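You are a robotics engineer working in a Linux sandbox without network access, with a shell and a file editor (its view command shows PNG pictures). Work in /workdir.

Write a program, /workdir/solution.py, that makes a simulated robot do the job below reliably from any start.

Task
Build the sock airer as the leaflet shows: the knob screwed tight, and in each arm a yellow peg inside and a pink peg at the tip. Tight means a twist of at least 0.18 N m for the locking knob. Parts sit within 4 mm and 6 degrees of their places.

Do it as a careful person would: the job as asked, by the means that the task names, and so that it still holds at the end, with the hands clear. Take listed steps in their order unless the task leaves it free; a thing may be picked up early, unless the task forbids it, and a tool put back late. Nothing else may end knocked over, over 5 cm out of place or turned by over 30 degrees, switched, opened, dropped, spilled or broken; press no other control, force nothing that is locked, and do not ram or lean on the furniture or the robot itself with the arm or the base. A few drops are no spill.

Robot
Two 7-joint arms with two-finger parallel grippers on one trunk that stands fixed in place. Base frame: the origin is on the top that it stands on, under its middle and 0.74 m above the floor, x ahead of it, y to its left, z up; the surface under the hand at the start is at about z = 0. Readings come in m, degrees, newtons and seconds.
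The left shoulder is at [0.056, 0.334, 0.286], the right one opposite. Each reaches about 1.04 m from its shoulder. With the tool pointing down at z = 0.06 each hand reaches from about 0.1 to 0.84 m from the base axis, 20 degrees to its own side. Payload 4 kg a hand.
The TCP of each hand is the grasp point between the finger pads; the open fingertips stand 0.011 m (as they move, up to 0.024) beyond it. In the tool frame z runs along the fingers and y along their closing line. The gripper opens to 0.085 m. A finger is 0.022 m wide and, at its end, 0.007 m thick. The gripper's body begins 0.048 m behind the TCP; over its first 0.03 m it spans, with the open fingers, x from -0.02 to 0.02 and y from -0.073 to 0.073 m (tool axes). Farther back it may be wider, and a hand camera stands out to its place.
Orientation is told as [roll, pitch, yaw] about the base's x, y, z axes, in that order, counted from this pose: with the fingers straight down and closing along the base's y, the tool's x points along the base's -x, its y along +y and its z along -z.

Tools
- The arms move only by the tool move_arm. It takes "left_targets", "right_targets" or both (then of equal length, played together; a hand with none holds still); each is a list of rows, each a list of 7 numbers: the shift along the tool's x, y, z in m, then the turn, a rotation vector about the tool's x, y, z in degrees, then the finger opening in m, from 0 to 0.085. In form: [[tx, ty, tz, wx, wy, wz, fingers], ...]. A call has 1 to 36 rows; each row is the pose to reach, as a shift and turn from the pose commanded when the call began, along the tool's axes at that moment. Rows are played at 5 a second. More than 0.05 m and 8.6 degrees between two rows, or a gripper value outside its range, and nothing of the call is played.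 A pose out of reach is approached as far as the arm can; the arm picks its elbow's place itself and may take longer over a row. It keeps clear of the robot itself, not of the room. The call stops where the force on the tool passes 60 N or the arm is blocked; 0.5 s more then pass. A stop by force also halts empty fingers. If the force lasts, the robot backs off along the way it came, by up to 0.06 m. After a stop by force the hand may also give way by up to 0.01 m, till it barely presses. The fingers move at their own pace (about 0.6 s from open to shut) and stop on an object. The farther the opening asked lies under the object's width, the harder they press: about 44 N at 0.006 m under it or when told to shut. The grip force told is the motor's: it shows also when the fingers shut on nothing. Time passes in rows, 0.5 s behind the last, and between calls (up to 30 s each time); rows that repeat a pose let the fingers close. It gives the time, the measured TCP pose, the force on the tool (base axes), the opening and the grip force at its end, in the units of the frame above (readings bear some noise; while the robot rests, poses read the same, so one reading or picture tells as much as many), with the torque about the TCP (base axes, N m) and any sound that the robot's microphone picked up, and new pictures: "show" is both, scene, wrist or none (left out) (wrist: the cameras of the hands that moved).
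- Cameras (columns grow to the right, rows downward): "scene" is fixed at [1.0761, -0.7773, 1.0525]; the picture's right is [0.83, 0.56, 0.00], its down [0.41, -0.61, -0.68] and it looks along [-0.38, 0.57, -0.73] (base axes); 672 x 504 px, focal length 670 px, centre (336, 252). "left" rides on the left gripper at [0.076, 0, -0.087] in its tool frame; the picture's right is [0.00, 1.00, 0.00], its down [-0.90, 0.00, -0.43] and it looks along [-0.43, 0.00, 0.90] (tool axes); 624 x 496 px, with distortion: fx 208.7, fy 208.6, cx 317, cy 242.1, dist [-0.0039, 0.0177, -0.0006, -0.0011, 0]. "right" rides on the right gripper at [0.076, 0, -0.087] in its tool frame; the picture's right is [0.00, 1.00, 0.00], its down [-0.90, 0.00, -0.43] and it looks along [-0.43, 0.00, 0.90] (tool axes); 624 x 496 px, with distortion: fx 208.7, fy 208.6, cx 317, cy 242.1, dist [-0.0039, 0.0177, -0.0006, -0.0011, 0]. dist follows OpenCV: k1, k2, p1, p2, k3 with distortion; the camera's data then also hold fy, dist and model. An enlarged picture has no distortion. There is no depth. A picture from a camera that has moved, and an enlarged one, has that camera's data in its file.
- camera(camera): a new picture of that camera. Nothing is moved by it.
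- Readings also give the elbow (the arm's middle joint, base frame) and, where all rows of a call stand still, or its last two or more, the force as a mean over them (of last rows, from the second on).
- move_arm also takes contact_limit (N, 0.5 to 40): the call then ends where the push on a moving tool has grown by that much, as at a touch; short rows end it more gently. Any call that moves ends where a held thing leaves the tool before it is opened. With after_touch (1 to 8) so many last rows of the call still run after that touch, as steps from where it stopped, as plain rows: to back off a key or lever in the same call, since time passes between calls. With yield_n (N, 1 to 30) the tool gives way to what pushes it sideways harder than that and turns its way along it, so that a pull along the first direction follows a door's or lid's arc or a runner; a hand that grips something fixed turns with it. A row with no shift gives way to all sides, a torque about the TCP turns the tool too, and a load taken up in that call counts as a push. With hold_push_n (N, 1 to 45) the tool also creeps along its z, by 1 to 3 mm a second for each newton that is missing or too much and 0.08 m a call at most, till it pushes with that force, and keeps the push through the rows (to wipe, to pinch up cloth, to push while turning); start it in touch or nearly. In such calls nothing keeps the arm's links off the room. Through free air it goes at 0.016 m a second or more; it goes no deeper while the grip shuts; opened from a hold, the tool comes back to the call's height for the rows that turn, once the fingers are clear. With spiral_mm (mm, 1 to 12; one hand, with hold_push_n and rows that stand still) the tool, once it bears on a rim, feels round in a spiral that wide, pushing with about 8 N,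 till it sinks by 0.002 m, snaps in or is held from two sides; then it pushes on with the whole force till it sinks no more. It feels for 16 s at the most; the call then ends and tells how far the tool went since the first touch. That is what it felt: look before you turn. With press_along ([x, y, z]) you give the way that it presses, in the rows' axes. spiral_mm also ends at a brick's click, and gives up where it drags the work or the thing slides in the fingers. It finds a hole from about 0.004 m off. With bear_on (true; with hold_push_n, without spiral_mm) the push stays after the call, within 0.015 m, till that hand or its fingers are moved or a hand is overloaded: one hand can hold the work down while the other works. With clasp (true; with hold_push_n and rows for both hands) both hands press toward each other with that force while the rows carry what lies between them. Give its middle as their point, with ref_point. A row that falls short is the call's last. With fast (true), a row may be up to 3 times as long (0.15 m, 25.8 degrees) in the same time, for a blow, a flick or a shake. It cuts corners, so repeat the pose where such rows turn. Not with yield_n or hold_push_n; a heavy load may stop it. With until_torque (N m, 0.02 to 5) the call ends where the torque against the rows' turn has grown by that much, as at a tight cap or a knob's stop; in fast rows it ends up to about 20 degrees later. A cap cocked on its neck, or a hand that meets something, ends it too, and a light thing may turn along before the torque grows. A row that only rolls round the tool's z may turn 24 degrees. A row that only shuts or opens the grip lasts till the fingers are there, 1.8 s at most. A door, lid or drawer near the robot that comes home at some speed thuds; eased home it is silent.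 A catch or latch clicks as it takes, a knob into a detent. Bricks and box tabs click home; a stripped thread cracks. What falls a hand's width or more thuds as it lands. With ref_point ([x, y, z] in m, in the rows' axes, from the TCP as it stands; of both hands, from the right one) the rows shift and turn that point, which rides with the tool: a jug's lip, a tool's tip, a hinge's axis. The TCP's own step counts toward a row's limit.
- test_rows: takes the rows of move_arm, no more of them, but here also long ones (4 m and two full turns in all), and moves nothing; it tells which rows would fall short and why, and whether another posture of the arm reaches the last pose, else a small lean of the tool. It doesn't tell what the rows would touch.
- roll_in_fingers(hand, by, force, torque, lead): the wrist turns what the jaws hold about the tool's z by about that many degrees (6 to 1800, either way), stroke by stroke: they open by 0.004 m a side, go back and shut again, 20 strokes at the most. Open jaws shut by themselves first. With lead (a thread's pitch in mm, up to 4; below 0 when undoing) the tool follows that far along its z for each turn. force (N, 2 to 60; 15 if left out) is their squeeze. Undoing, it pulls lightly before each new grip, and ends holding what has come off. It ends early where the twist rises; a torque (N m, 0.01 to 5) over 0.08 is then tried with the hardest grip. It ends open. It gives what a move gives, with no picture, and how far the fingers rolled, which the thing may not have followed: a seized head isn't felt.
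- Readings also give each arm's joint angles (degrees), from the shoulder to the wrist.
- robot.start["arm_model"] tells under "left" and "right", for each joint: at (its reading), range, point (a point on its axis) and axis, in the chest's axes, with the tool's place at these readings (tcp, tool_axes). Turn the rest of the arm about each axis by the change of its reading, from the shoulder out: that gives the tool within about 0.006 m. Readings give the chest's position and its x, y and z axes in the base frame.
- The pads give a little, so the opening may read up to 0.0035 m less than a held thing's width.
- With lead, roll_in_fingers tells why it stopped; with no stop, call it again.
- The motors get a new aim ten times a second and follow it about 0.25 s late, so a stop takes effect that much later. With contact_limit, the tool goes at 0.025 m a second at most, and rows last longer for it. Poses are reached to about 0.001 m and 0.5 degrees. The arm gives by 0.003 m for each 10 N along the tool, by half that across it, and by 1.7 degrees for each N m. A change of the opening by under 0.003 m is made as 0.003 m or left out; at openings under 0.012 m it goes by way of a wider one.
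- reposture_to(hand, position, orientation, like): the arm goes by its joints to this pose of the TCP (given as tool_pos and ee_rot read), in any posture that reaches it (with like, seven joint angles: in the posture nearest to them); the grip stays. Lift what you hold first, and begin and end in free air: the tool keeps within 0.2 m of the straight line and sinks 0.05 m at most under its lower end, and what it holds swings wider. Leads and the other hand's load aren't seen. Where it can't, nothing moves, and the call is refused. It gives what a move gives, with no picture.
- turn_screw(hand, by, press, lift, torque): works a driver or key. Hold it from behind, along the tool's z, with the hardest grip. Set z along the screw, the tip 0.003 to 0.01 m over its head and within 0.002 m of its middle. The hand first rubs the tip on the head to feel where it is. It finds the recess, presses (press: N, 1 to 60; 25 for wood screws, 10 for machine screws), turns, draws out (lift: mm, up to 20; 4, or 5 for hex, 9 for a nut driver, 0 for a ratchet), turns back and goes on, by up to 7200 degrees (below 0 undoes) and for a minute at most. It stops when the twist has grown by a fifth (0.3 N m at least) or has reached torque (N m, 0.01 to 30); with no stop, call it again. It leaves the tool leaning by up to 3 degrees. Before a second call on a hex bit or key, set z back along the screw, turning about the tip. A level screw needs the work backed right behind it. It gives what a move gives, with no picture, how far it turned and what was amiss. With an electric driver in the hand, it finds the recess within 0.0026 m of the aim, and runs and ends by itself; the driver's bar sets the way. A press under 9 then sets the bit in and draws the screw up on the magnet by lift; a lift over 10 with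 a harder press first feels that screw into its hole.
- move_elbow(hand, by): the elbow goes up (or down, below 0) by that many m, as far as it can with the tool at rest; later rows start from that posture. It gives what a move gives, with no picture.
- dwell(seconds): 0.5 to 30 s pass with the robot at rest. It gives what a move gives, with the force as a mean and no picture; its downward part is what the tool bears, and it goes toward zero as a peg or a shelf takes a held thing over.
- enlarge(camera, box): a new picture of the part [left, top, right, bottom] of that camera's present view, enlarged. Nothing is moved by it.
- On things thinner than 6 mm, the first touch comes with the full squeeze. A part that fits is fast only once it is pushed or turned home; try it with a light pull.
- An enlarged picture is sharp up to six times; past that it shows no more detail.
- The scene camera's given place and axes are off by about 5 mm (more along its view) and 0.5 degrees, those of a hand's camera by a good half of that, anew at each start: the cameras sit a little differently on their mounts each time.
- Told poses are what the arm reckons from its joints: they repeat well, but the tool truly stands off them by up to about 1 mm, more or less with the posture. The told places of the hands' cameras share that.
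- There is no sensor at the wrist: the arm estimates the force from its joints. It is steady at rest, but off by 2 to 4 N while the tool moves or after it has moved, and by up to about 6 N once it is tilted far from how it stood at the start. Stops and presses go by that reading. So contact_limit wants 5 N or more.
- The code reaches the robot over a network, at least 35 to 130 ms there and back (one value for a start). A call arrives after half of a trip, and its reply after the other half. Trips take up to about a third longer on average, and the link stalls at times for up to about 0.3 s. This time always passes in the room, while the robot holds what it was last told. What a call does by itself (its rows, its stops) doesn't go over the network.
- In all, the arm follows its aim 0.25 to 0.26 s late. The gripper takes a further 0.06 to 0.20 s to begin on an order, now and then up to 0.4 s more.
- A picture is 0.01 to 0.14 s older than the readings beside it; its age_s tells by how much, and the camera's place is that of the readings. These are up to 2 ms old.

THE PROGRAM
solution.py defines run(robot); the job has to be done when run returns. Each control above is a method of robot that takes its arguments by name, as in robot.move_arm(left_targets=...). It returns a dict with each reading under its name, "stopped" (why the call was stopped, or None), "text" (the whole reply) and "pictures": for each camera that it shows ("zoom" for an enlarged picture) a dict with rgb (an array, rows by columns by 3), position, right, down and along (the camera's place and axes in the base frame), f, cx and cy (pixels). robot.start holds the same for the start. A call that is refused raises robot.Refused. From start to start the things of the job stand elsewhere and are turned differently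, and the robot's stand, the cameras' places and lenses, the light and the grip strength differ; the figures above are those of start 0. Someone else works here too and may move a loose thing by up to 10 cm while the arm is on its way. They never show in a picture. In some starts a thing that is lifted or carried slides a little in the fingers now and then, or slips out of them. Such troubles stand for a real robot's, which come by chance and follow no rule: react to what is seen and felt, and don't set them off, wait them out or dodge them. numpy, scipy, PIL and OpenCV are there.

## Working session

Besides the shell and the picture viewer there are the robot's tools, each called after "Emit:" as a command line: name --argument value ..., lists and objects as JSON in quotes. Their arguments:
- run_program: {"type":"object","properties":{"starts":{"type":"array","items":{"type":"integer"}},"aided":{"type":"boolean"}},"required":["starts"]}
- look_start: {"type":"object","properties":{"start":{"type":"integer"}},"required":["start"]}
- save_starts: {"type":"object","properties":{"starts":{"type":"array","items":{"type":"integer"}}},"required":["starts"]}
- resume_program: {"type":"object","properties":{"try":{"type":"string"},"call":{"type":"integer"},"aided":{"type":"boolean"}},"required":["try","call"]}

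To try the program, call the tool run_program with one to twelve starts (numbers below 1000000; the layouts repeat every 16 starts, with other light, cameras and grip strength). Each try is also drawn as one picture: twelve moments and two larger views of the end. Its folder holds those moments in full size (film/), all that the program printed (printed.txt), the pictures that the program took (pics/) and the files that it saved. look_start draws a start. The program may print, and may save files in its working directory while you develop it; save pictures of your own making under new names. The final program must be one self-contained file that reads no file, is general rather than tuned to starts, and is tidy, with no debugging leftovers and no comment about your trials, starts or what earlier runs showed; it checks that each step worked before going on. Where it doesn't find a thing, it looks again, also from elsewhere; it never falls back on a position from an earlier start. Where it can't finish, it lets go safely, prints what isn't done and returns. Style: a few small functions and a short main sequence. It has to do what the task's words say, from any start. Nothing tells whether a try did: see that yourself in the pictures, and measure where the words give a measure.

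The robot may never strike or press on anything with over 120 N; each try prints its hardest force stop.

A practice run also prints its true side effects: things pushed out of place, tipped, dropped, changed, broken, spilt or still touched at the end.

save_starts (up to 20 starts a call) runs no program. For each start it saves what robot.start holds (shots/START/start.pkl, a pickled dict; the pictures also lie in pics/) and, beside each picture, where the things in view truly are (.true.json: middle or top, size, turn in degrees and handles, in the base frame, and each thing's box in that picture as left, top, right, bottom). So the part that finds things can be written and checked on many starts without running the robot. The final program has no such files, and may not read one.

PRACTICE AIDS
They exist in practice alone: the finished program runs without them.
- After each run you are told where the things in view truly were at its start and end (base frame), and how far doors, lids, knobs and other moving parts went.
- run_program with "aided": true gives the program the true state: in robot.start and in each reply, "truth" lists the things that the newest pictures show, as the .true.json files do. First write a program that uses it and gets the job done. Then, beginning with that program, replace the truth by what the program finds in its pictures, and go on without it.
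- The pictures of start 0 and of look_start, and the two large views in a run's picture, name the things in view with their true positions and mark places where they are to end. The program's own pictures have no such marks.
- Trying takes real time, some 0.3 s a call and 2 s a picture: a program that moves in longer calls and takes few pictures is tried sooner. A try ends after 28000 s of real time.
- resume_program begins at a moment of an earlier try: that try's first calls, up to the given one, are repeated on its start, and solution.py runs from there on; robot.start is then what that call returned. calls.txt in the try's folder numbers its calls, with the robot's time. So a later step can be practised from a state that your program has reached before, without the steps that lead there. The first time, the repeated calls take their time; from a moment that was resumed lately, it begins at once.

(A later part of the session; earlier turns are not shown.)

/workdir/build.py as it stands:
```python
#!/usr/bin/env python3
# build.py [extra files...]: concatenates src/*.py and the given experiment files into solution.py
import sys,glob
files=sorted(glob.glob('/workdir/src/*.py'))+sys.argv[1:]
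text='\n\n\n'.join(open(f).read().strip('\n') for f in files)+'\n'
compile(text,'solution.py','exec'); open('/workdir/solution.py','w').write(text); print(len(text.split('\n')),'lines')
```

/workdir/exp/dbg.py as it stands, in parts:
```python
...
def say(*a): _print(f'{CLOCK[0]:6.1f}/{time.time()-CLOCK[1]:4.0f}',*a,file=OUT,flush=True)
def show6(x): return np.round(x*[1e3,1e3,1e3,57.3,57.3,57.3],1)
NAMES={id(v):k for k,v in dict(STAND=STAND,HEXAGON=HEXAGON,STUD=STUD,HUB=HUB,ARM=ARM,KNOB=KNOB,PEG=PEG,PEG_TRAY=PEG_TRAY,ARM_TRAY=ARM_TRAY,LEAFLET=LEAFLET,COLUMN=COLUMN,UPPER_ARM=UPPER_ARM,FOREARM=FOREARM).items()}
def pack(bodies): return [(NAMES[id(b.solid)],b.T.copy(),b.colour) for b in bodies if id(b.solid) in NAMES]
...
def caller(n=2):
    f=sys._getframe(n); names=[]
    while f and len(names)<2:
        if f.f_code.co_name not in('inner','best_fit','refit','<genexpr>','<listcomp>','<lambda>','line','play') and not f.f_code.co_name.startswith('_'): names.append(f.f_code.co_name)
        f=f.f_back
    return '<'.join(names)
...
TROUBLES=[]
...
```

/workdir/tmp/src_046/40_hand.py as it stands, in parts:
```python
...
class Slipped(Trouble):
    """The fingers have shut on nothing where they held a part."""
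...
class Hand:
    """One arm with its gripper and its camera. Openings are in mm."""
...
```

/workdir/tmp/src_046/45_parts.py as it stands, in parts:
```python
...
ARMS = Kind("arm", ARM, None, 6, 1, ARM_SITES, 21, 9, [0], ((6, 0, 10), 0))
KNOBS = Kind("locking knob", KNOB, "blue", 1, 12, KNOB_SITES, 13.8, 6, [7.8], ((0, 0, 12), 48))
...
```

Emit:
run_program --starts '[176,187,189,167]'

```text
start 176: the program ran to its end; ended at 175 s after 104 calls; force stops 0; side effects: airer arm1 is still touched; picture: runs/046_start176/film.png
truly, at the start (base frame, m): airer stand middle [0.565, -0.019, 0.077], turned -172.0 degrees; airer hub middle [0.445, 0.195, 0.017], turned 90.0 degrees; airer arm middle [0.621, -0.416, 0.017], turned 169.0 degrees; yellow sock peg middle [0.613, 0.097, 0.024], turned 153.0 degrees; pink sock peg middle [0.615, 0.223, 0.029], turned 90.0 degrees; airer arm middle [0.591, -0.337, 0.023], turned 96.0 degrees; yellow sock peg middle [0.615, 0.267, 0.029], turned 90.0 degrees; pink sock peg middle [0.615, 0.311, 0.029], turned 90.0 degrees; airer arm middle [0.545, -0.345, 0.023], turned 96.0 degrees; yellow sock peg middle [0.57, 0.223, 0.029], turned 90.0 degrees; pink sock peg middle [0.541, 0.118, 0.024], turned -131.0 degrees; airer arm middle [0.5, -0.371, 0.023], turned 87.0 degrees; yellow sock peg middle [0.57, 0.311, 0.029], turned 90.0 degrees; pink sock peg middle [0.57, 0.267, 0.029], turned 90.0 degrees; airer arm middle [0.454, -0.354, 0.023], turned 96.0 degrees; yellow sock peg middle [0.525, 0.179, 0.029], turned 90.0 degrees
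truly, at the end (base frame, m): airer stand middle [0.565, -0.019, 0.077], turned -172.0 degrees; airer hub middle [0.566, -0.02, 0.118], turned -53.0 degrees; airer arm middle [0.621, -0.416, 0.017], turned 169.0 degrees; yellow sock peg middle [0.613, 0.097, 0.024], turned 153.0 degrees; pink sock peg middle [0.615, 0.223, 0.029], turned 90.0 degrees; airer arm middle [0.591, -0.355, 0.121], turned 97.0 degrees; yellow sock peg middle [0.615, 0.267, 0.029], turned 90.0 degrees; pink sock peg middle [0.615, 0.311, 0.029], turned 90.0 degrees; airer arm middle [0.545, -0.345, 0.023], turned 96.0 degrees; yellow sock peg middle [0.57, 0.223, 0.029], turned 90.0 degrees; pink sock peg middle [0.541, 0.118, 0.024], turned -131.0 degrees; airer arm middle [0.5, -0.371, 0.023], turned 87.0 degrees; yellow sock peg middle [0.57, 0.311, 0.029], turned 90.0 degrees; pink sock peg middle [0.57, 0.267, 0.029], turned 90.0 degrees; airer arm middle [0.454, -0.354, 0.023], turned 96.0 degrees; yellow sock peg middle [0.525, 0.179, 0.029], turned 90.0 degrees
^^^^^^^^^^^^^^^^^^^
  File "solution.py", line 1191, in tenon
    return fit(Body(TENON, T), [view], [Body(BAR, T), *others], spring(0.3, 0.3), 0.5).evidence
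           ~~~^^^^^^^^^^^^^^^^^^^^^^^^^^^^^^^^^^^^^^^^^^^^^^^^^^^^^^^^^^^^^^^^^^^^^^^^
  File "solution.py", line 2299, in inner
    say(f" fit {e['tag']} {caller()} {body.colour or ''}{NAMES[id(body.solid)]} {where(f.T)} score={f.score:.2f} seen={f.seen:.0f} cov={f.covered:.2f} d={show6(difference(f.T,body.T))} {time.time()-t:.1f}s")
                                                         ~~~~~^^^^^^^^^^^^^^^^
KeyError: 140663062429440

 real 250s

start 187: the program ran to its end; ended at 245 s after 152 calls; force stops 0; side effects: airer arm0 is still touched; picture: runs/046_start187/film.png
truly, at the start (base frame, m): airer stand middle [0.52, -0.084, 0.077], turned -84.0 degrees; airer hub middle [0.445, 0.145, 0.017], turned 90.0 degrees; airer arm middle [0.628, -0.403, 0.023], turned 96.0 degrees; yellow sock peg middle [0.615, 0.129, 0.029], turned 90.0 degrees; pink sock peg middle [0.615, 0.173, 0.029], turned 90.0 degrees; airer arm middle [0.557, -0.312, 0.008], turned -19.0 degrees; yellow sock peg middle [0.615, 0.217, 0.029], turned 90.0 degrees; pink sock peg middle [0.615, 0.261, 0.029], turned 90.0 degrees; airer arm middle [0.542, -0.442, 0.023], turned -70.0 degrees; yellow sock peg middle [0.57, 0.173, 0.029], turned 90.0 degrees; pink sock peg middle [0.57, 0.129, 0.029], turned 90.0 degrees; airer arm middle [0.49, -0.418, 0.023], turned 96.0 degrees; yellow sock peg middle [0.57, 0.261, 0.029], turned 90.0 degrees; pink sock peg middle [0.57, 0.217, 0.029], turned 90.0 degrees; airer arm middle [0.445, -0.422, 0.023], turned 96.0 degrees; yellow sock peg middle [0.489, 0.026, 0.005], turned 176.0 degrees
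truly, at the end (base frame, m): airer stand middle [0.52, -0.084, 0.077], turned -84.0 degrees; airer hub middle [0.52, -0.084, 0.118], turned 36.0 degrees; airer arm middle [0.627, -0.404, 0.124], turned 96.0 degrees; yellow sock peg middle [0.615, 0.129, 0.029], turned 90.0 degrees; pink sock peg middle [0.615, 0.173, 0.029], turned 90.0 degrees; airer arm middle [0.557, -0.312, 0.008], turned -19.0 degrees; yellow sock peg middle [0.615, 0.217, 0.029], turned 90.0 degrees; pink sock peg middle [0.615, 0.261, 0.029], turned 90.0 degrees; airer arm middle [0.542, -0.442, 0.023], turned -70.0 degrees; yellow sock peg middle [0.57, 0.173, 0.029], turned 90.0 degrees; pink sock peg middle [0.57, 0.129, 0.029], turned 90.0 degrees; airer arm middle [0.49, -0.418, 0.023], turned 96.0 degrees; yellow sock peg middle [0.57, 0.261, 0.029], turned 90.0 degrees; pink sock peg middle [0.57, 0.217, 0.029], turned 90.0 degrees; airer arm middle [0.43, -0.428, 0.031], turned 106.0 degrees; yellow sock peg middle [0.489, 0.026, 0.005], turned 176.0 degrees
^^^^^^^^^^^^^^^^^^^
  File "solution.py", line 1191, in tenon
    return fit(Body(TENON, T), [view], [Body(BAR, T), *others], spring(0.3, 0.3), 0.5).evidence
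           ~~~^^^^^^^^^^^^^^^^^^^^^^^^^^^^^^^^^^^^^^^^^^^^^^^^^^^^^^^^^^^^^^^^^^^^^^^^
  File "solution.py", line 2299, in inner
    say(f" fit {e['tag']} {caller()} {body.colour or ''}{NAMES[id(body.solid)]} {where(f.T)} score={f.score:.2f} seen={f.seen:.0f} cov={f.covered:.2f} d={show6(difference(f.T,body.T))} {time.time()-t:.1f}s")
                                                         ~~~~~^^^^^^^^^^^^^^^^
KeyError: 140652395921152

161:fingers did not get part. real 348s

start 189: the program ran to its end; ended at 249 s after 154 calls; force stops 0; side effects: airer arm5 is still touched; picture: runs/046_start189/film.png
truly, at the start (base frame, m): airer stand middle [0.409, -0.019, 0.077], turned 15.0 degrees; airer hub middle [0.147, 0.392, 0.013], turned 161.0 degrees; airer arm middle [0.741, -0.129, 0.022], turned -58.0 degrees; yellow sock peg middle [0.344, 0.243, 0.029], turned 135.0 degrees; pink sock peg middle [0.313, 0.274, 0.029], turned 135.0 degrees; airer arm middle [0.661, -0.014, 0.01], turned 30.0 degrees; yellow sock peg middle [0.281, 0.305, 0.029], turned 135.0 degrees; pink sock peg middle [0.25, 0.337, 0.029], turned 135.0 degrees; airer arm middle [0.662, -0.168, 0.023], turned 130.0 degrees; yellow sock peg middle [0.281, 0.243, 0.029], turned 135.0 degrees; pink sock peg middle [0.378, 0.156, 0.024], turned -167.0 degrees; airer arm middle [0.627, -0.198, 0.023], turned 130.0 degrees; yellow sock peg middle [0.218, 0.305, 0.029], turned 135.0 degrees; pink sock peg middle [0.25, 0.274, 0.029], turned 135.0 degrees; airer arm middle [0.592, -0.228, 0.023], turned 130.0 degrees; yellow sock peg middle [0.305, 0.093, 0.024], turned -172.0 degrees
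truly, at the end (base frame, m): airer stand middle [0.409, -0.019, 0.077], turned 15.0 degrees; airer hub middle [0.409, -0.019, 0.118], turned 135.0 degrees; airer arm middle [0.741, -0.129, 0.022], turned -58.0 degrees; yellow sock peg middle [0.344, 0.243, 0.029], turned 135.0 degrees; pink sock peg middle [0.313, 0.274, 0.029], turned 135.0 degrees; airer arm middle [0.661, -0.014, 0.01], turned 30.0 degrees; yellow sock peg middle [0.281, 0.305, 0.029], turned 135.0 degrees; pink sock peg middle [0.25, 0.337, 0.029], turned 135.0 degrees; airer arm middle [0.662, -0.168, 0.023], turned 130.0 degrees; yellow sock peg middle [0.281, 0.243, 0.029], turned 135.0 degrees; pink sock peg middle [0.378, 0.156, 0.024], turned -167.0 degrees; airer arm middle [0.627, -0.198, 0.023], turned 130.0 degrees; yellow sock peg middle [0.218, 0.305, 0.029], turned 135.0 degrees; pink sock peg middle [0.25, 0.274, 0.029], turned 135.0 degrees; airer arm middle [0.592, -0.228, 0.023], turned 130.0 degrees; yellow sock peg middle [0.305, 0.093, 0.024], turned -172.0 degrees
^^^^^^^^^^^^^^^^^^^
  File "solution.py", line 1191, in tenon
    return fit(Body(TENON, T), [view], [Body(BAR, T), *others], spring(0.3, 0.3), 0.5).evidence
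           ~~~^^^^^^^^^^^^^^^^^^^^^^^^^^^^^^^^^^^^^^^^^^^^^^^^^^^^^^^^^^^^^^^^^^^^^^^^
  File "solution.py", line 2299, in inner
    say(f" fit {e['tag']} {caller()} {body.colour or ''}{NAMES[id(body.solid)]} {where(f.T)} score={f.score:.2f} seen={f.seen:.0f} cov={f.covered:.2f} d={show6(difference(f.T,body.T))} {time.time()-t:.1f}s")
                                                         ~~~~~^^^^^^^^^^^^^^^^
KeyError: 140585389833984

122:hub is not where it was. real 363s

start 167: the program ran to its end; ended at 190 s after 110 calls; force stops 0; side effects: airer arm2 is still touched; picture: runs/046_start167/film.png
truly, at the start (base frame, m): airer stand middle [0.403, -0.011, 0.077], turned -164.0 degrees; airer hub middle [0.212, 0.134, 0.017], turned 135.0 degrees; airer arm middle [0.732, -0.113, 0.023], turned 143.0 degrees; yellow sock peg middle [0.344, 0.243, 0.029], turned 135.0 degrees; pink sock peg middle [0.313, 0.274, 0.029], turned 135.0 degrees; airer arm middle [0.705, -0.15, 0.023], turned 143.0 degrees; yellow sock peg middle [0.281, 0.305, 0.029], turned 135.0 degrees; pink sock peg middle [0.25, 0.337, 0.029], turned 135.0 degrees; airer arm middle [0.677, -0.186, 0.023], turned 143.0 degrees; yellow sock peg middle [0.281, 0.243, 0.029], turned 135.0 degrees; pink sock peg middle [0.317, 0.165, 0.028], turned 153.0 degrees; airer arm middle [0.57, -0.175, 0.017], turned -128.0 degrees; yellow sock peg middle [0.205, 0.346, 0.028], turned -156.0 degrees; pink sock peg middle [0.25, 0.274, 0.029], turned 135.0 degrees; airer arm middle [0.622, -0.26, 0.023], turned 143.0 degrees; yellow sock peg middle [0.308, 0.119, 0.024], turned -47.0 degrees
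truly, at the end (base frame, m): airer stand middle [0.403, -0.011, 0.077], turned -164.0 degrees; airer hub middle [0.403, -0.011, 0.118], turned -44.0 degrees; airer arm middle [0.732, -0.113, 0.023], turned 143.0 degrees; yellow sock peg middle [0.344, 0.243, 0.029], turned 135.0 degrees; pink sock peg middle [0.313, 0.274, 0.029], turned 135.0 degrees; airer arm middle [0.705, -0.15, 0.023], turned 143.0 degrees; yellow sock peg middle [0.281, 0.305, 0.029], turned 135.0 degrees; pink sock peg middle [0.25, 0.337, 0.029], turned 135.0 degrees; airer arm middle [0.678, -0.188, 0.123], turned 143.0 degrees; yellow sock peg middle [0.281, 0.243, 0.029], turned 135.0 degrees; pink sock peg middle [0.317, 0.165, 0.028], turned 153.0 degrees; airer arm middle [0.57, -0.175, 0.017], turned -128.0 degrees; yellow sock peg middle [0.205, 0.346, 0.028], turned -156.0 degrees; pink sock peg middle [0.25, 0.274, 0.029], turned 135.0 degrees; airer arm middle [0.622, -0.26, 0.023], turned 143.0 degrees; yellow sock peg middle [0.308, 0.119, 0.024], turned -47.0 degrees
^^^^^^^^^^^^^^^^^^^
  File "solution.py", line 1191, in tenon
    return fit(Body(TENON, T), [view], [Body(BAR, T), *others], spring(0.3, 0.3), 0.5).evidence
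           ~~~^^^^^^^^^^^^^^^^^^^^^^^^^^^^^^^^^^^^^^^^^^^^^^^^^^^^^^^^^^^^^^^^^^^^^^^^
  File "solution.py", line 2299, in inner
    say(f" fit {e['tag']} {caller()} {body.colour or ''}{NAMES[id(body.solid)]} {where(f.T)} score={f.score:.2f} seen={f.seen:.0f} cov={f.covered:.2f} d={show6(difference(f.T,body.T))} {time.time()-t:.1f}s")
                                                         ~~~~~^^^^^^^^^^^^^^^^
KeyError: 140373787590400

 real 274s
```

```bash
cd /workdir && sed -i 's/dict(STAND=STAND,HEXAGON/dict(TENON=TENON,STAND=STAND,HEXAGON/' exp/dbg.py dev.py && grep -c TENON exp/dbg.py dev.py && python3 build.py exp/dbg.py
```

```text
exp/dbg.py:1
dev.py:1
2343 lines
```

Emit:
run_program --starts '[176,187,189,167]'

```text
start 176: the program ran to its end; ended at 1224 s after 837 calls; force stops 0; side effects: none; picture: runs/047_start176/film.png
truly, at the start (base frame, m): airer stand middle [0.565, -0.019, 0.077], turned -172.0 degrees; airer hub middle [0.445, 0.195, 0.017], turned 90.0 degrees; airer arm middle [0.621, -0.416, 0.017], turned 169.0 degrees; yellow sock peg middle [0.613, 0.097, 0.024], turned 153.0 degrees; pink sock peg middle [0.615, 0.223, 0.029], turned 90.0 degrees; airer arm middle [0.591, -0.337, 0.023], turned 96.0 degrees; yellow sock peg middle [0.615, 0.267, 0.029], turned 90.0 degrees; pink sock peg middle [0.615, 0.311, 0.029], turned 90.0 degrees; airer arm middle [0.545, -0.345, 0.023], turned 96.0 degrees; yellow sock peg middle [0.57, 0.223, 0.029], turned 90.0 degrees; pink sock peg middle [0.541, 0.118, 0.024], turned -131.0 degrees; airer arm middle [0.5, -0.371, 0.023], turned 87.0 degrees; yellow sock peg middle [0.57, 0.311, 0.029], turned 90.0 degrees; pink sock peg middle [0.57, 0.267, 0.029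], turned 90.0 degrees; airer arm middle [0.454, -0.354, 0.023], turned 96.0 degrees; yellow sock peg middle [0.525, 0.179, 0.029], turned 90.0 degrees
truly, at the end (base frame, m): airer stand middle [0.566, -0.019, 0.077], turned -172.0 degrees; airer hub middle [0.566, -0.02, 0.118], turned 8.0 degrees; airer arm middle [0.493, -0.029, 0.125], turned -173.0 degrees; yellow sock peg middle [0.61, -0.078, 0.132], turned -52.0 degrees; pink sock peg middle [0.451, -0.034, 0.132], turned -172.0 degrees; airer arm middle [0.639, -0.01, 0.125], turned 8.0 degrees; yellow sock peg middle [0.538, -0.088, 0.132], turned -113.0 degrees; pink sock peg middle [0.496, 0.072, 0.132], turned 128.0 degrees; airer arm middle [0.521, 0.039, 0.125], turned 127.0 degrees; yellow sock peg middle [0.638, -0.01, 0.132], turned 9.0 degrees; pink sock peg middle [0.68, -0.004, 0.133], turned 7.0 degrees; airer arm middle [0.538, -0.088, 0.125], turned -112.0 degrees; yellow sock peg middle [0.521, 0.039, 0.133], turned -52.0 degrees; pink sock peg middle [0.522, -0.126, 0.132], turned -114.0 degrees; airer arm middle [0.593, 0.049, 0.125], turned 68.0 degrees; yellow sock peg middle [0.593, 0.048, 0.132], turned -110.0 degrees
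1224:The airer is built. real 2097s

start 187: the program ran to its end; ended at 1440 s after 919 calls; force stops 0; side effects: none; picture: runs/047_start187/film.png
truly, at the start (base frame, m): airer stand middle [0.52, -0.084, 0.077], turned -84.0 degrees; airer hub middle [0.445, 0.145, 0.017], turned 90.0 degrees; airer arm middle [0.628, -0.403, 0.023], turned 96.0 degrees; yellow sock peg middle [0.615, 0.129, 0.029], turned 90.0 degrees; pink sock peg middle [0.615, 0.173, 0.029], turned 90.0 degrees; airer arm middle [0.557, -0.312, 0.008], turned -19.0 degrees; yellow sock peg middle [0.615, 0.217, 0.029], turned 90.0 degrees; pink sock peg middle [0.615, 0.261, 0.029], turned 90.0 degrees; airer arm middle [0.542, -0.442, 0.023], turned -70.0 degrees; yellow sock peg middle [0.57, 0.173, 0.029], turned 90.0 degrees; pink sock peg middle [0.57, 0.129, 0.029], turned 90.0 degrees; airer arm middle [0.49, -0.418, 0.023], turned 96.0 degrees; yellow sock peg middle [0.57, 0.261, 0.029], turned 90.0 degrees; pink sock peg middle [0.57, 0.217, 0.029], turned 90.0 degrees; airer arm middle [0.445, -0.422, 0.023], turned 96.0 degrees; yellow sock peg middle [0.489, 0.026, 0.005], turned 176.0 degrees
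truly, at the end (base frame, m): airer stand middle [0.52, -0.084, 0.077], turned -83.0 degrees; airer hub middle [0.52, -0.084, 0.118], turned -24.0 degrees; airer arm middle [0.461, -0.128, 0.125], turned -144.0 degrees; yellow sock peg middle [0.453, -0.053, 0.133], turned 155.0 degrees; pink sock peg middle [0.532, -0.199, 0.132], turned 96.0 degrees; airer arm middle [0.453, -0.053, 0.125], turned 156.0 degrees; yellow sock peg middle [0.514, -0.012, 0.132], turned -84.0 degrees; pink sock peg middle [0.614, -0.017, 0.132], turned -145.0 degrees; airer arm middle [0.513, -0.011, 0.125], turned 95.0 degrees; yellow sock peg middle [0.461, -0.127, 0.132], turned 35.0 degrees; pink sock peg middle [0.625, -0.132, 0.132], turned 155.0 degrees; airer arm middle [0.528, -0.157, 0.125], turned -84.0 degrees; yellow sock peg middle [0.58, -0.042, 0.132], turned 36.0 degrees; pink sock peg middle [0.415, -0.036, 0.132], turned 155.0 degrees; airer arm middle [0.58, -0.042, 0.125], turned 36.0 degrees; yellow sock peg middle [0.528, -0.157, 0.132], turned 95.0 degrees
206:part slipped out of fingers. | 1440:The airer is built. real 2406s

start 189: the program ran to its end; ended at 1255 s after 841 calls; force stops 0; side effects: none; picture: runs/047_start189/film.png
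truly, at the start (base frame, m): airer stand middle [0.409, -0.019, 0.077], turned 15.0 degrees; airer hub middle [0.147, 0.392, 0.013], turned 161.0 degrees; airer arm middle [0.741, -0.129, 0.022], turned -58.0 degrees; yellow sock peg middle [0.344, 0.243, 0.029], turned 135.0 degrees; pink sock peg middle [0.313, 0.274, 0.029], turned 135.0 degrees; airer arm middle [0.661, -0.014, 0.01], turned 30.0 degrees; yellow sock peg middle [0.281, 0.305, 0.029], turned 135.0 degrees; pink sock peg middle [0.25, 0.337, 0.029], turned 135.0 degrees; airer arm middle [0.662, -0.168, 0.023], turned 130.0 degrees; yellow sock peg middle [0.281, 0.243, 0.029], turned 135.0 degrees; pink sock peg middle [0.378, 0.156, 0.024], turned -167.0 degrees; airer arm middle [0.627, -0.198, 0.023], turned 130.0 degrees; yellow sock peg middle [0.218, 0.305, 0.029], turned 135.0 degrees; pink sock peg middle [0.25, 0.274, 0.029], turned 135.0 degrees; airer arm middle [0.592, -0.228, 0.023], turned 130.0 degrees; yellow sock peg middle [0.305, 0.093, 0.024], turned -172.0 degrees
truly, at the end (base frame, m): airer stand middle [0.409, -0.019, 0.077], turned 15.0 degrees; airer hub middle [0.409, -0.019, 0.118], turned 14.0 degrees; airer arm middle [0.388, -0.089, 0.125], turned -106.0 degrees; yellow sock peg middle [0.48, 0.0, 0.132], turned 14.0 degrees; pink sock peg middle [0.298, -0.05, 0.132], turned 15.0 degrees; airer arm middle [0.338, -0.038, 0.125], turned -164.0 degrees; yellow sock peg middle [0.429, 0.052, 0.132], turned 74.0 degrees; pink sock peg middle [0.44, 0.092, 0.132], turned -106.0 degrees; airer arm middle [0.429, 0.052, 0.125], turned 74.0 degrees; yellow sock peg middle [0.46, -0.071, 0.132], turned -46.0 degrees; pink sock peg middle [0.377, -0.129, 0.132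], turned -106.0 degrees; airer arm middle [0.46, -0.072, 0.125], turned -46.0 degrees; yellow sock peg middle [0.358, 0.033, 0.132], turned 134.0 degrees; pink sock peg middle [0.489, -0.101, 0.132], turned -46.0 degrees; airer arm middle [0.48, 0.0, 0.125], turned 15.0 degrees; yellow sock peg middle [0.338, -0.038, 0.133], turned 15.0 degrees
210:part slipped out of fingers. | 1255:The airer is built. real 2132s

start 167: the program ran to its end; ended at 1192 s after 797 calls; force stops 0; side effects: none; picture: runs/047_start167/film.png
truly, at the start (base frame, m): airer stand middle [0.403, -0.011, 0.077], turned -164.0 degrees; airer hub middle [0.212, 0.134, 0.017], turned 135.0 degrees; airer arm middle [0.732, -0.113, 0.023], turned 143.0 degrees; yellow sock peg middle [0.344, 0.243, 0.029], turned 135.0 degrees; pink sock peg middle [0.313, 0.274, 0.029], turned 135.0 degrees; airer arm middle [0.705, -0.15, 0.023], turned 143.0 degrees; yellow sock peg middle [0.281, 0.305, 0.029], turned 135.0 degrees; pink sock peg middle [0.25, 0.337, 0.029], turned 135.0 degrees; airer arm middle [0.677, -0.186, 0.023], turned 143.0 degrees; yellow sock peg middle [0.281, 0.243, 0.029], turned 135.0 degrees; pink sock peg middle [0.317, 0.165, 0.028], turned 153.0 degrees; airer arm middle [0.57, -0.175, 0.017], turned -128.0 degrees; yellow sock peg middle [0.205, 0.346, 0.028], turned -156.0 degrees; pink sock peg middle [0.25, 0.274, 0.029], turned 135.0 degrees; airer arm middle [0.622, -0.26, 0.023], turned 143.0 degrees; yellow sock peg middle [0.308, 0.119, 0.024], turned -47.0 degrees
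truly, at the end (base frame, m): airer stand middle [0.403, -0.011, 0.077], turned -164.0 degrees; airer hub middle [0.403, -0.012, 0.118], turned 76.0 degrees; airer arm middle [0.387, -0.083, 0.125], turned -103.0 degrees; yellow sock peg middle [0.333, -0.032, 0.133], turned -164.0 degrees; pink sock peg middle [0.513, 0.021, 0.132], turned 16.0 degrees; airer arm middle [0.35, 0.039, 0.125], turned 136.0 degrees; yellow sock peg middle [0.42, 0.06, 0.132], turned -104.0 degrees; pink sock peg middle [0.429, 0.1, 0.132], turned -103.0 degrees; airer arm middle [0.474, 0.009, 0.125], turned 17.0 degrees; yellow sock peg middle [0.387, -0.083, 0.134], turned -103.0 degrees; pink sock peg middle [0.486, -0.092, 0.132], turned -44.0 degrees; airer arm middle [0.333, -0.032, 0.126], turned -164.0 degrees; yellow sock peg middle [0.35, 0.039, 0.133], turned -44.0 degrees; pink sock peg middle [0.378, -0.124, 0.132], turned 77.0 degrees; airer arm middle [0.42, 0.06, 0.125], turned 77.0 degrees; yellow sock peg middle [0.456, -0.063, 0.132], turned -44.0 degrees
1192:The airer is built. real 2020s
```

```bash
cd /workdir && ls exp && for f in exp/*drop* exp/*slip*; do [ -f $f ] && echo "== $f" && cat $f; done; grep -h -B12 "slipped out" runs/047_start187/trace.txt runs/047_start189/trace.txt | cut -c1-170
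```

```text
arms_only.py
base.py
dbg.py
e1.py
e2.py
g1.py
kin.py
knob_base.py
p0.py
p1.py
p2.py
p3.py
p4.py
probe.py
q1.py
q2.py
s1.py
s2.py
state.py
stray.py
twist.py
 194.3/ 267    c130 r 1 grip<pick_up p=[ 628.  -405.5   51. ] F=[ 0.5 -0.8 -0.1] op=33.1  
 195.1/ 268    c131 r 1 trim<grip p=[ 627.9 -407.    52.4] F=[-0.5 -1.2 -0.2] op=33.1  
 195.9/ 269    c132 r 1 trim<grip p=[ 627.8 -405.6   51.6] F=[ 0.   0.  -0.4] op=33.1  
 196.7/ 269    c133 r 1 trim<grip p=[ 628.  -406.3   51.7] F=[ 0.8 -0.3 -0.8] op=33.1  
 197.9/ 271    c134 r 1 fingers<grip p=[ 628.1 -406.2   51.9] F=[ 0.8 -0.5 -0.7] op=18.7  
 200.1/ 274    c135 r 1 pick_up<next_step p=[ 627.5 -405.6   92.1] F=[ 0.9  0.7 -1.9] op=18.7  
 201.1/ 276    c136 r 2 pick_up<next_step p=[ 627.6 -406.9  151.7] F=[-0.8 -0.6 -2.6] op=18.7  
 201.1/ 276  fit v50 held_fit<measure_held ARM p=[ 633.2 -453.   127.7] yaw=96.7 tilt=0.7 score=0.93 seen=284 cov=1.00 d=[ 0.6  0.2 -0.  -0.   0.1 -0. ] 0.1s
 201.1/ 276  fit v50 tenon<right_way_up TENON p=[ 633.3 -453.1  137.7] yaw=96.7 tilt=179.3 score=0.10 seen=38 cov=1.00 d=[ 0.  0.  0. -0.  0. -0.] 0.0s
 201.1/ 277  fit v50 tenon<right_way_up TENON p=[ 633.2 -453.   127.7] yaw=96.7 tilt=0.7 score=0.00 seen=0 cov=1.00 d=[0. 0. 0. 0. 0. 0.] 0.0s
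 201.1/ 277 >> insert  right  
 205.8/ 284    c138 r 19 travel<go p=[ 518.7 -136.9  222.3] F=[ 0.1  0.  -0.5] op=0.0 [ 38.  31.  24.  83. -12.  69. -36.] stopped in row 19 (right hand): the held thing 
 205.8/ 284 !! Looking again: the part slipped out of the fingers.
--
 200.4/ 273  fit v49 measure_loose<pick_up ARM p=[ 589.5 -296.3   28.5] yaw=130.5 tilt=0.3 score=0.61 seen=327 cov=1.00 d=[-0.3 -0.2  0.   0.  -0.   0.2] 0.0s
 200.4/ 273  idn v49 measure_loose<pick_up arm p=[ 588.4 -295.6   28.1] yaw=130.2 tilt=0.3 score=0.95 seen=315 cov=1.00 d=[-1.4  0.5 -0.4  0.4 -0.1 -0. ] 0.2s
 200.4/ 273   plan pickup {'cost': 0.04, 'part': array([ 588., -296.,   28.]), 'hand': 'right', 'grasp': ((1, 0, 1), 19), 'opening': 33, 'onward': True} 0.1s
 201.6/ 274    c127 r 1 trim<grip p=[ 557.5 -259.4   76.9] F=[ 0.4 -0.5  0.8] op=33.6  
 202.4/ 275    c128 r 1 trim<grip p=[ 558.3 -260.7   77.3] F=[0.7 0.8 1.4] op=33.6  
 203.2/ 276    c129 r 1 trim<grip p=[ 558.6 -259.5   76. ] F=[0.1 0.6 0.8] op=33.6  
 204.8/ 277    c130 r 1 grip<pick_up p=[ 557.5 -259.4   52.1] F=[0.6 0.5 0.9] op=33.6  
 205.6/ 278    c131 r 1 trim<grip p=[ 558.3 -260.2   51.9] F=[-0.2 -0.2  0.4] op=33.6  
 206.4/ 278    c132 r 1 trim<grip p=[ 558.2 -260.4   51.8] F=[ 0.1 -0.6  0.3] op=33.6  
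 207.2/ 279    c133 r 1 trim<grip p=[ 558.6 -258.4   51.7] F=[-0.5 -0.6 -0.1] op=33.6  
 208.2/ 280    c134 r 1 fingers<grip p=[ 558.6 -258.4   51.8] F=[-0.4 -0.5  0.1] op=19.2  
 210.1/ 283    c135 r 1 pick_up<next_step p=[ 558.4 -259.9   86.6] F=[ 0.9  0.1 -1.3] op=0.0  stopped in row 1 (right hand): the held thing left the tool; the commanded p
 210.1/ 283 !! Looking again: the part slipped out of the fingers.
```

```bash
cd /workdir && cat > exp/drops.py <<'EOF'
# practice only: lets go of a carried arm now and then, to test the recovery
import random
DROPS=[0,0]; _play=Hand.play; RND=[None]
def _play2(self,poses,opening=None,**options):
    if RND[0] is None: RND[0]=random.Random(int(abs(self.robot.start['pictures']['scene']['rgb'].astype(int).sum())))
    if self.held and self.held.kind in DROP_KINDS and len(poses)>6 and not options and DROPS[0]<MOST_DROPS and caller(2).startswith('travel'):
        DROPS[1]+=1
        if DROPS[1]%EVERY==0:
            DROPS[0]+=1; k=max(1,round(len(poses)*min(1,RND[0].uniform(0.3,1.25))))
            _play(self,poses[:k]); say('!! DROP',self.held.kind.name,(self.held.middle*1e3).round()); TROUBLES.append(f'{CLOCK[0]:.0f}:DROP')
            part,self.held=self.held,None
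            _play(self,[self.T],60); _play(self,[self.T],0); self.held=part
            raise Slipped('dropped')
    return _play(self,poses,opening,**options)
Hand.play=_play2
DROP_KINDS,MOST_DROPS,EVERY,MAXT=[ARMS],5,2,24
_mount_all=mount_all
def mount_all(room,kind,problems):
    if kind is KNOBS: raise KeyboardInterrupt
    return _mount_all(room,kind,problems)
EOF
python3 build.py exp/dbg.py exp/drops.py
```

```text
2365 lines
```

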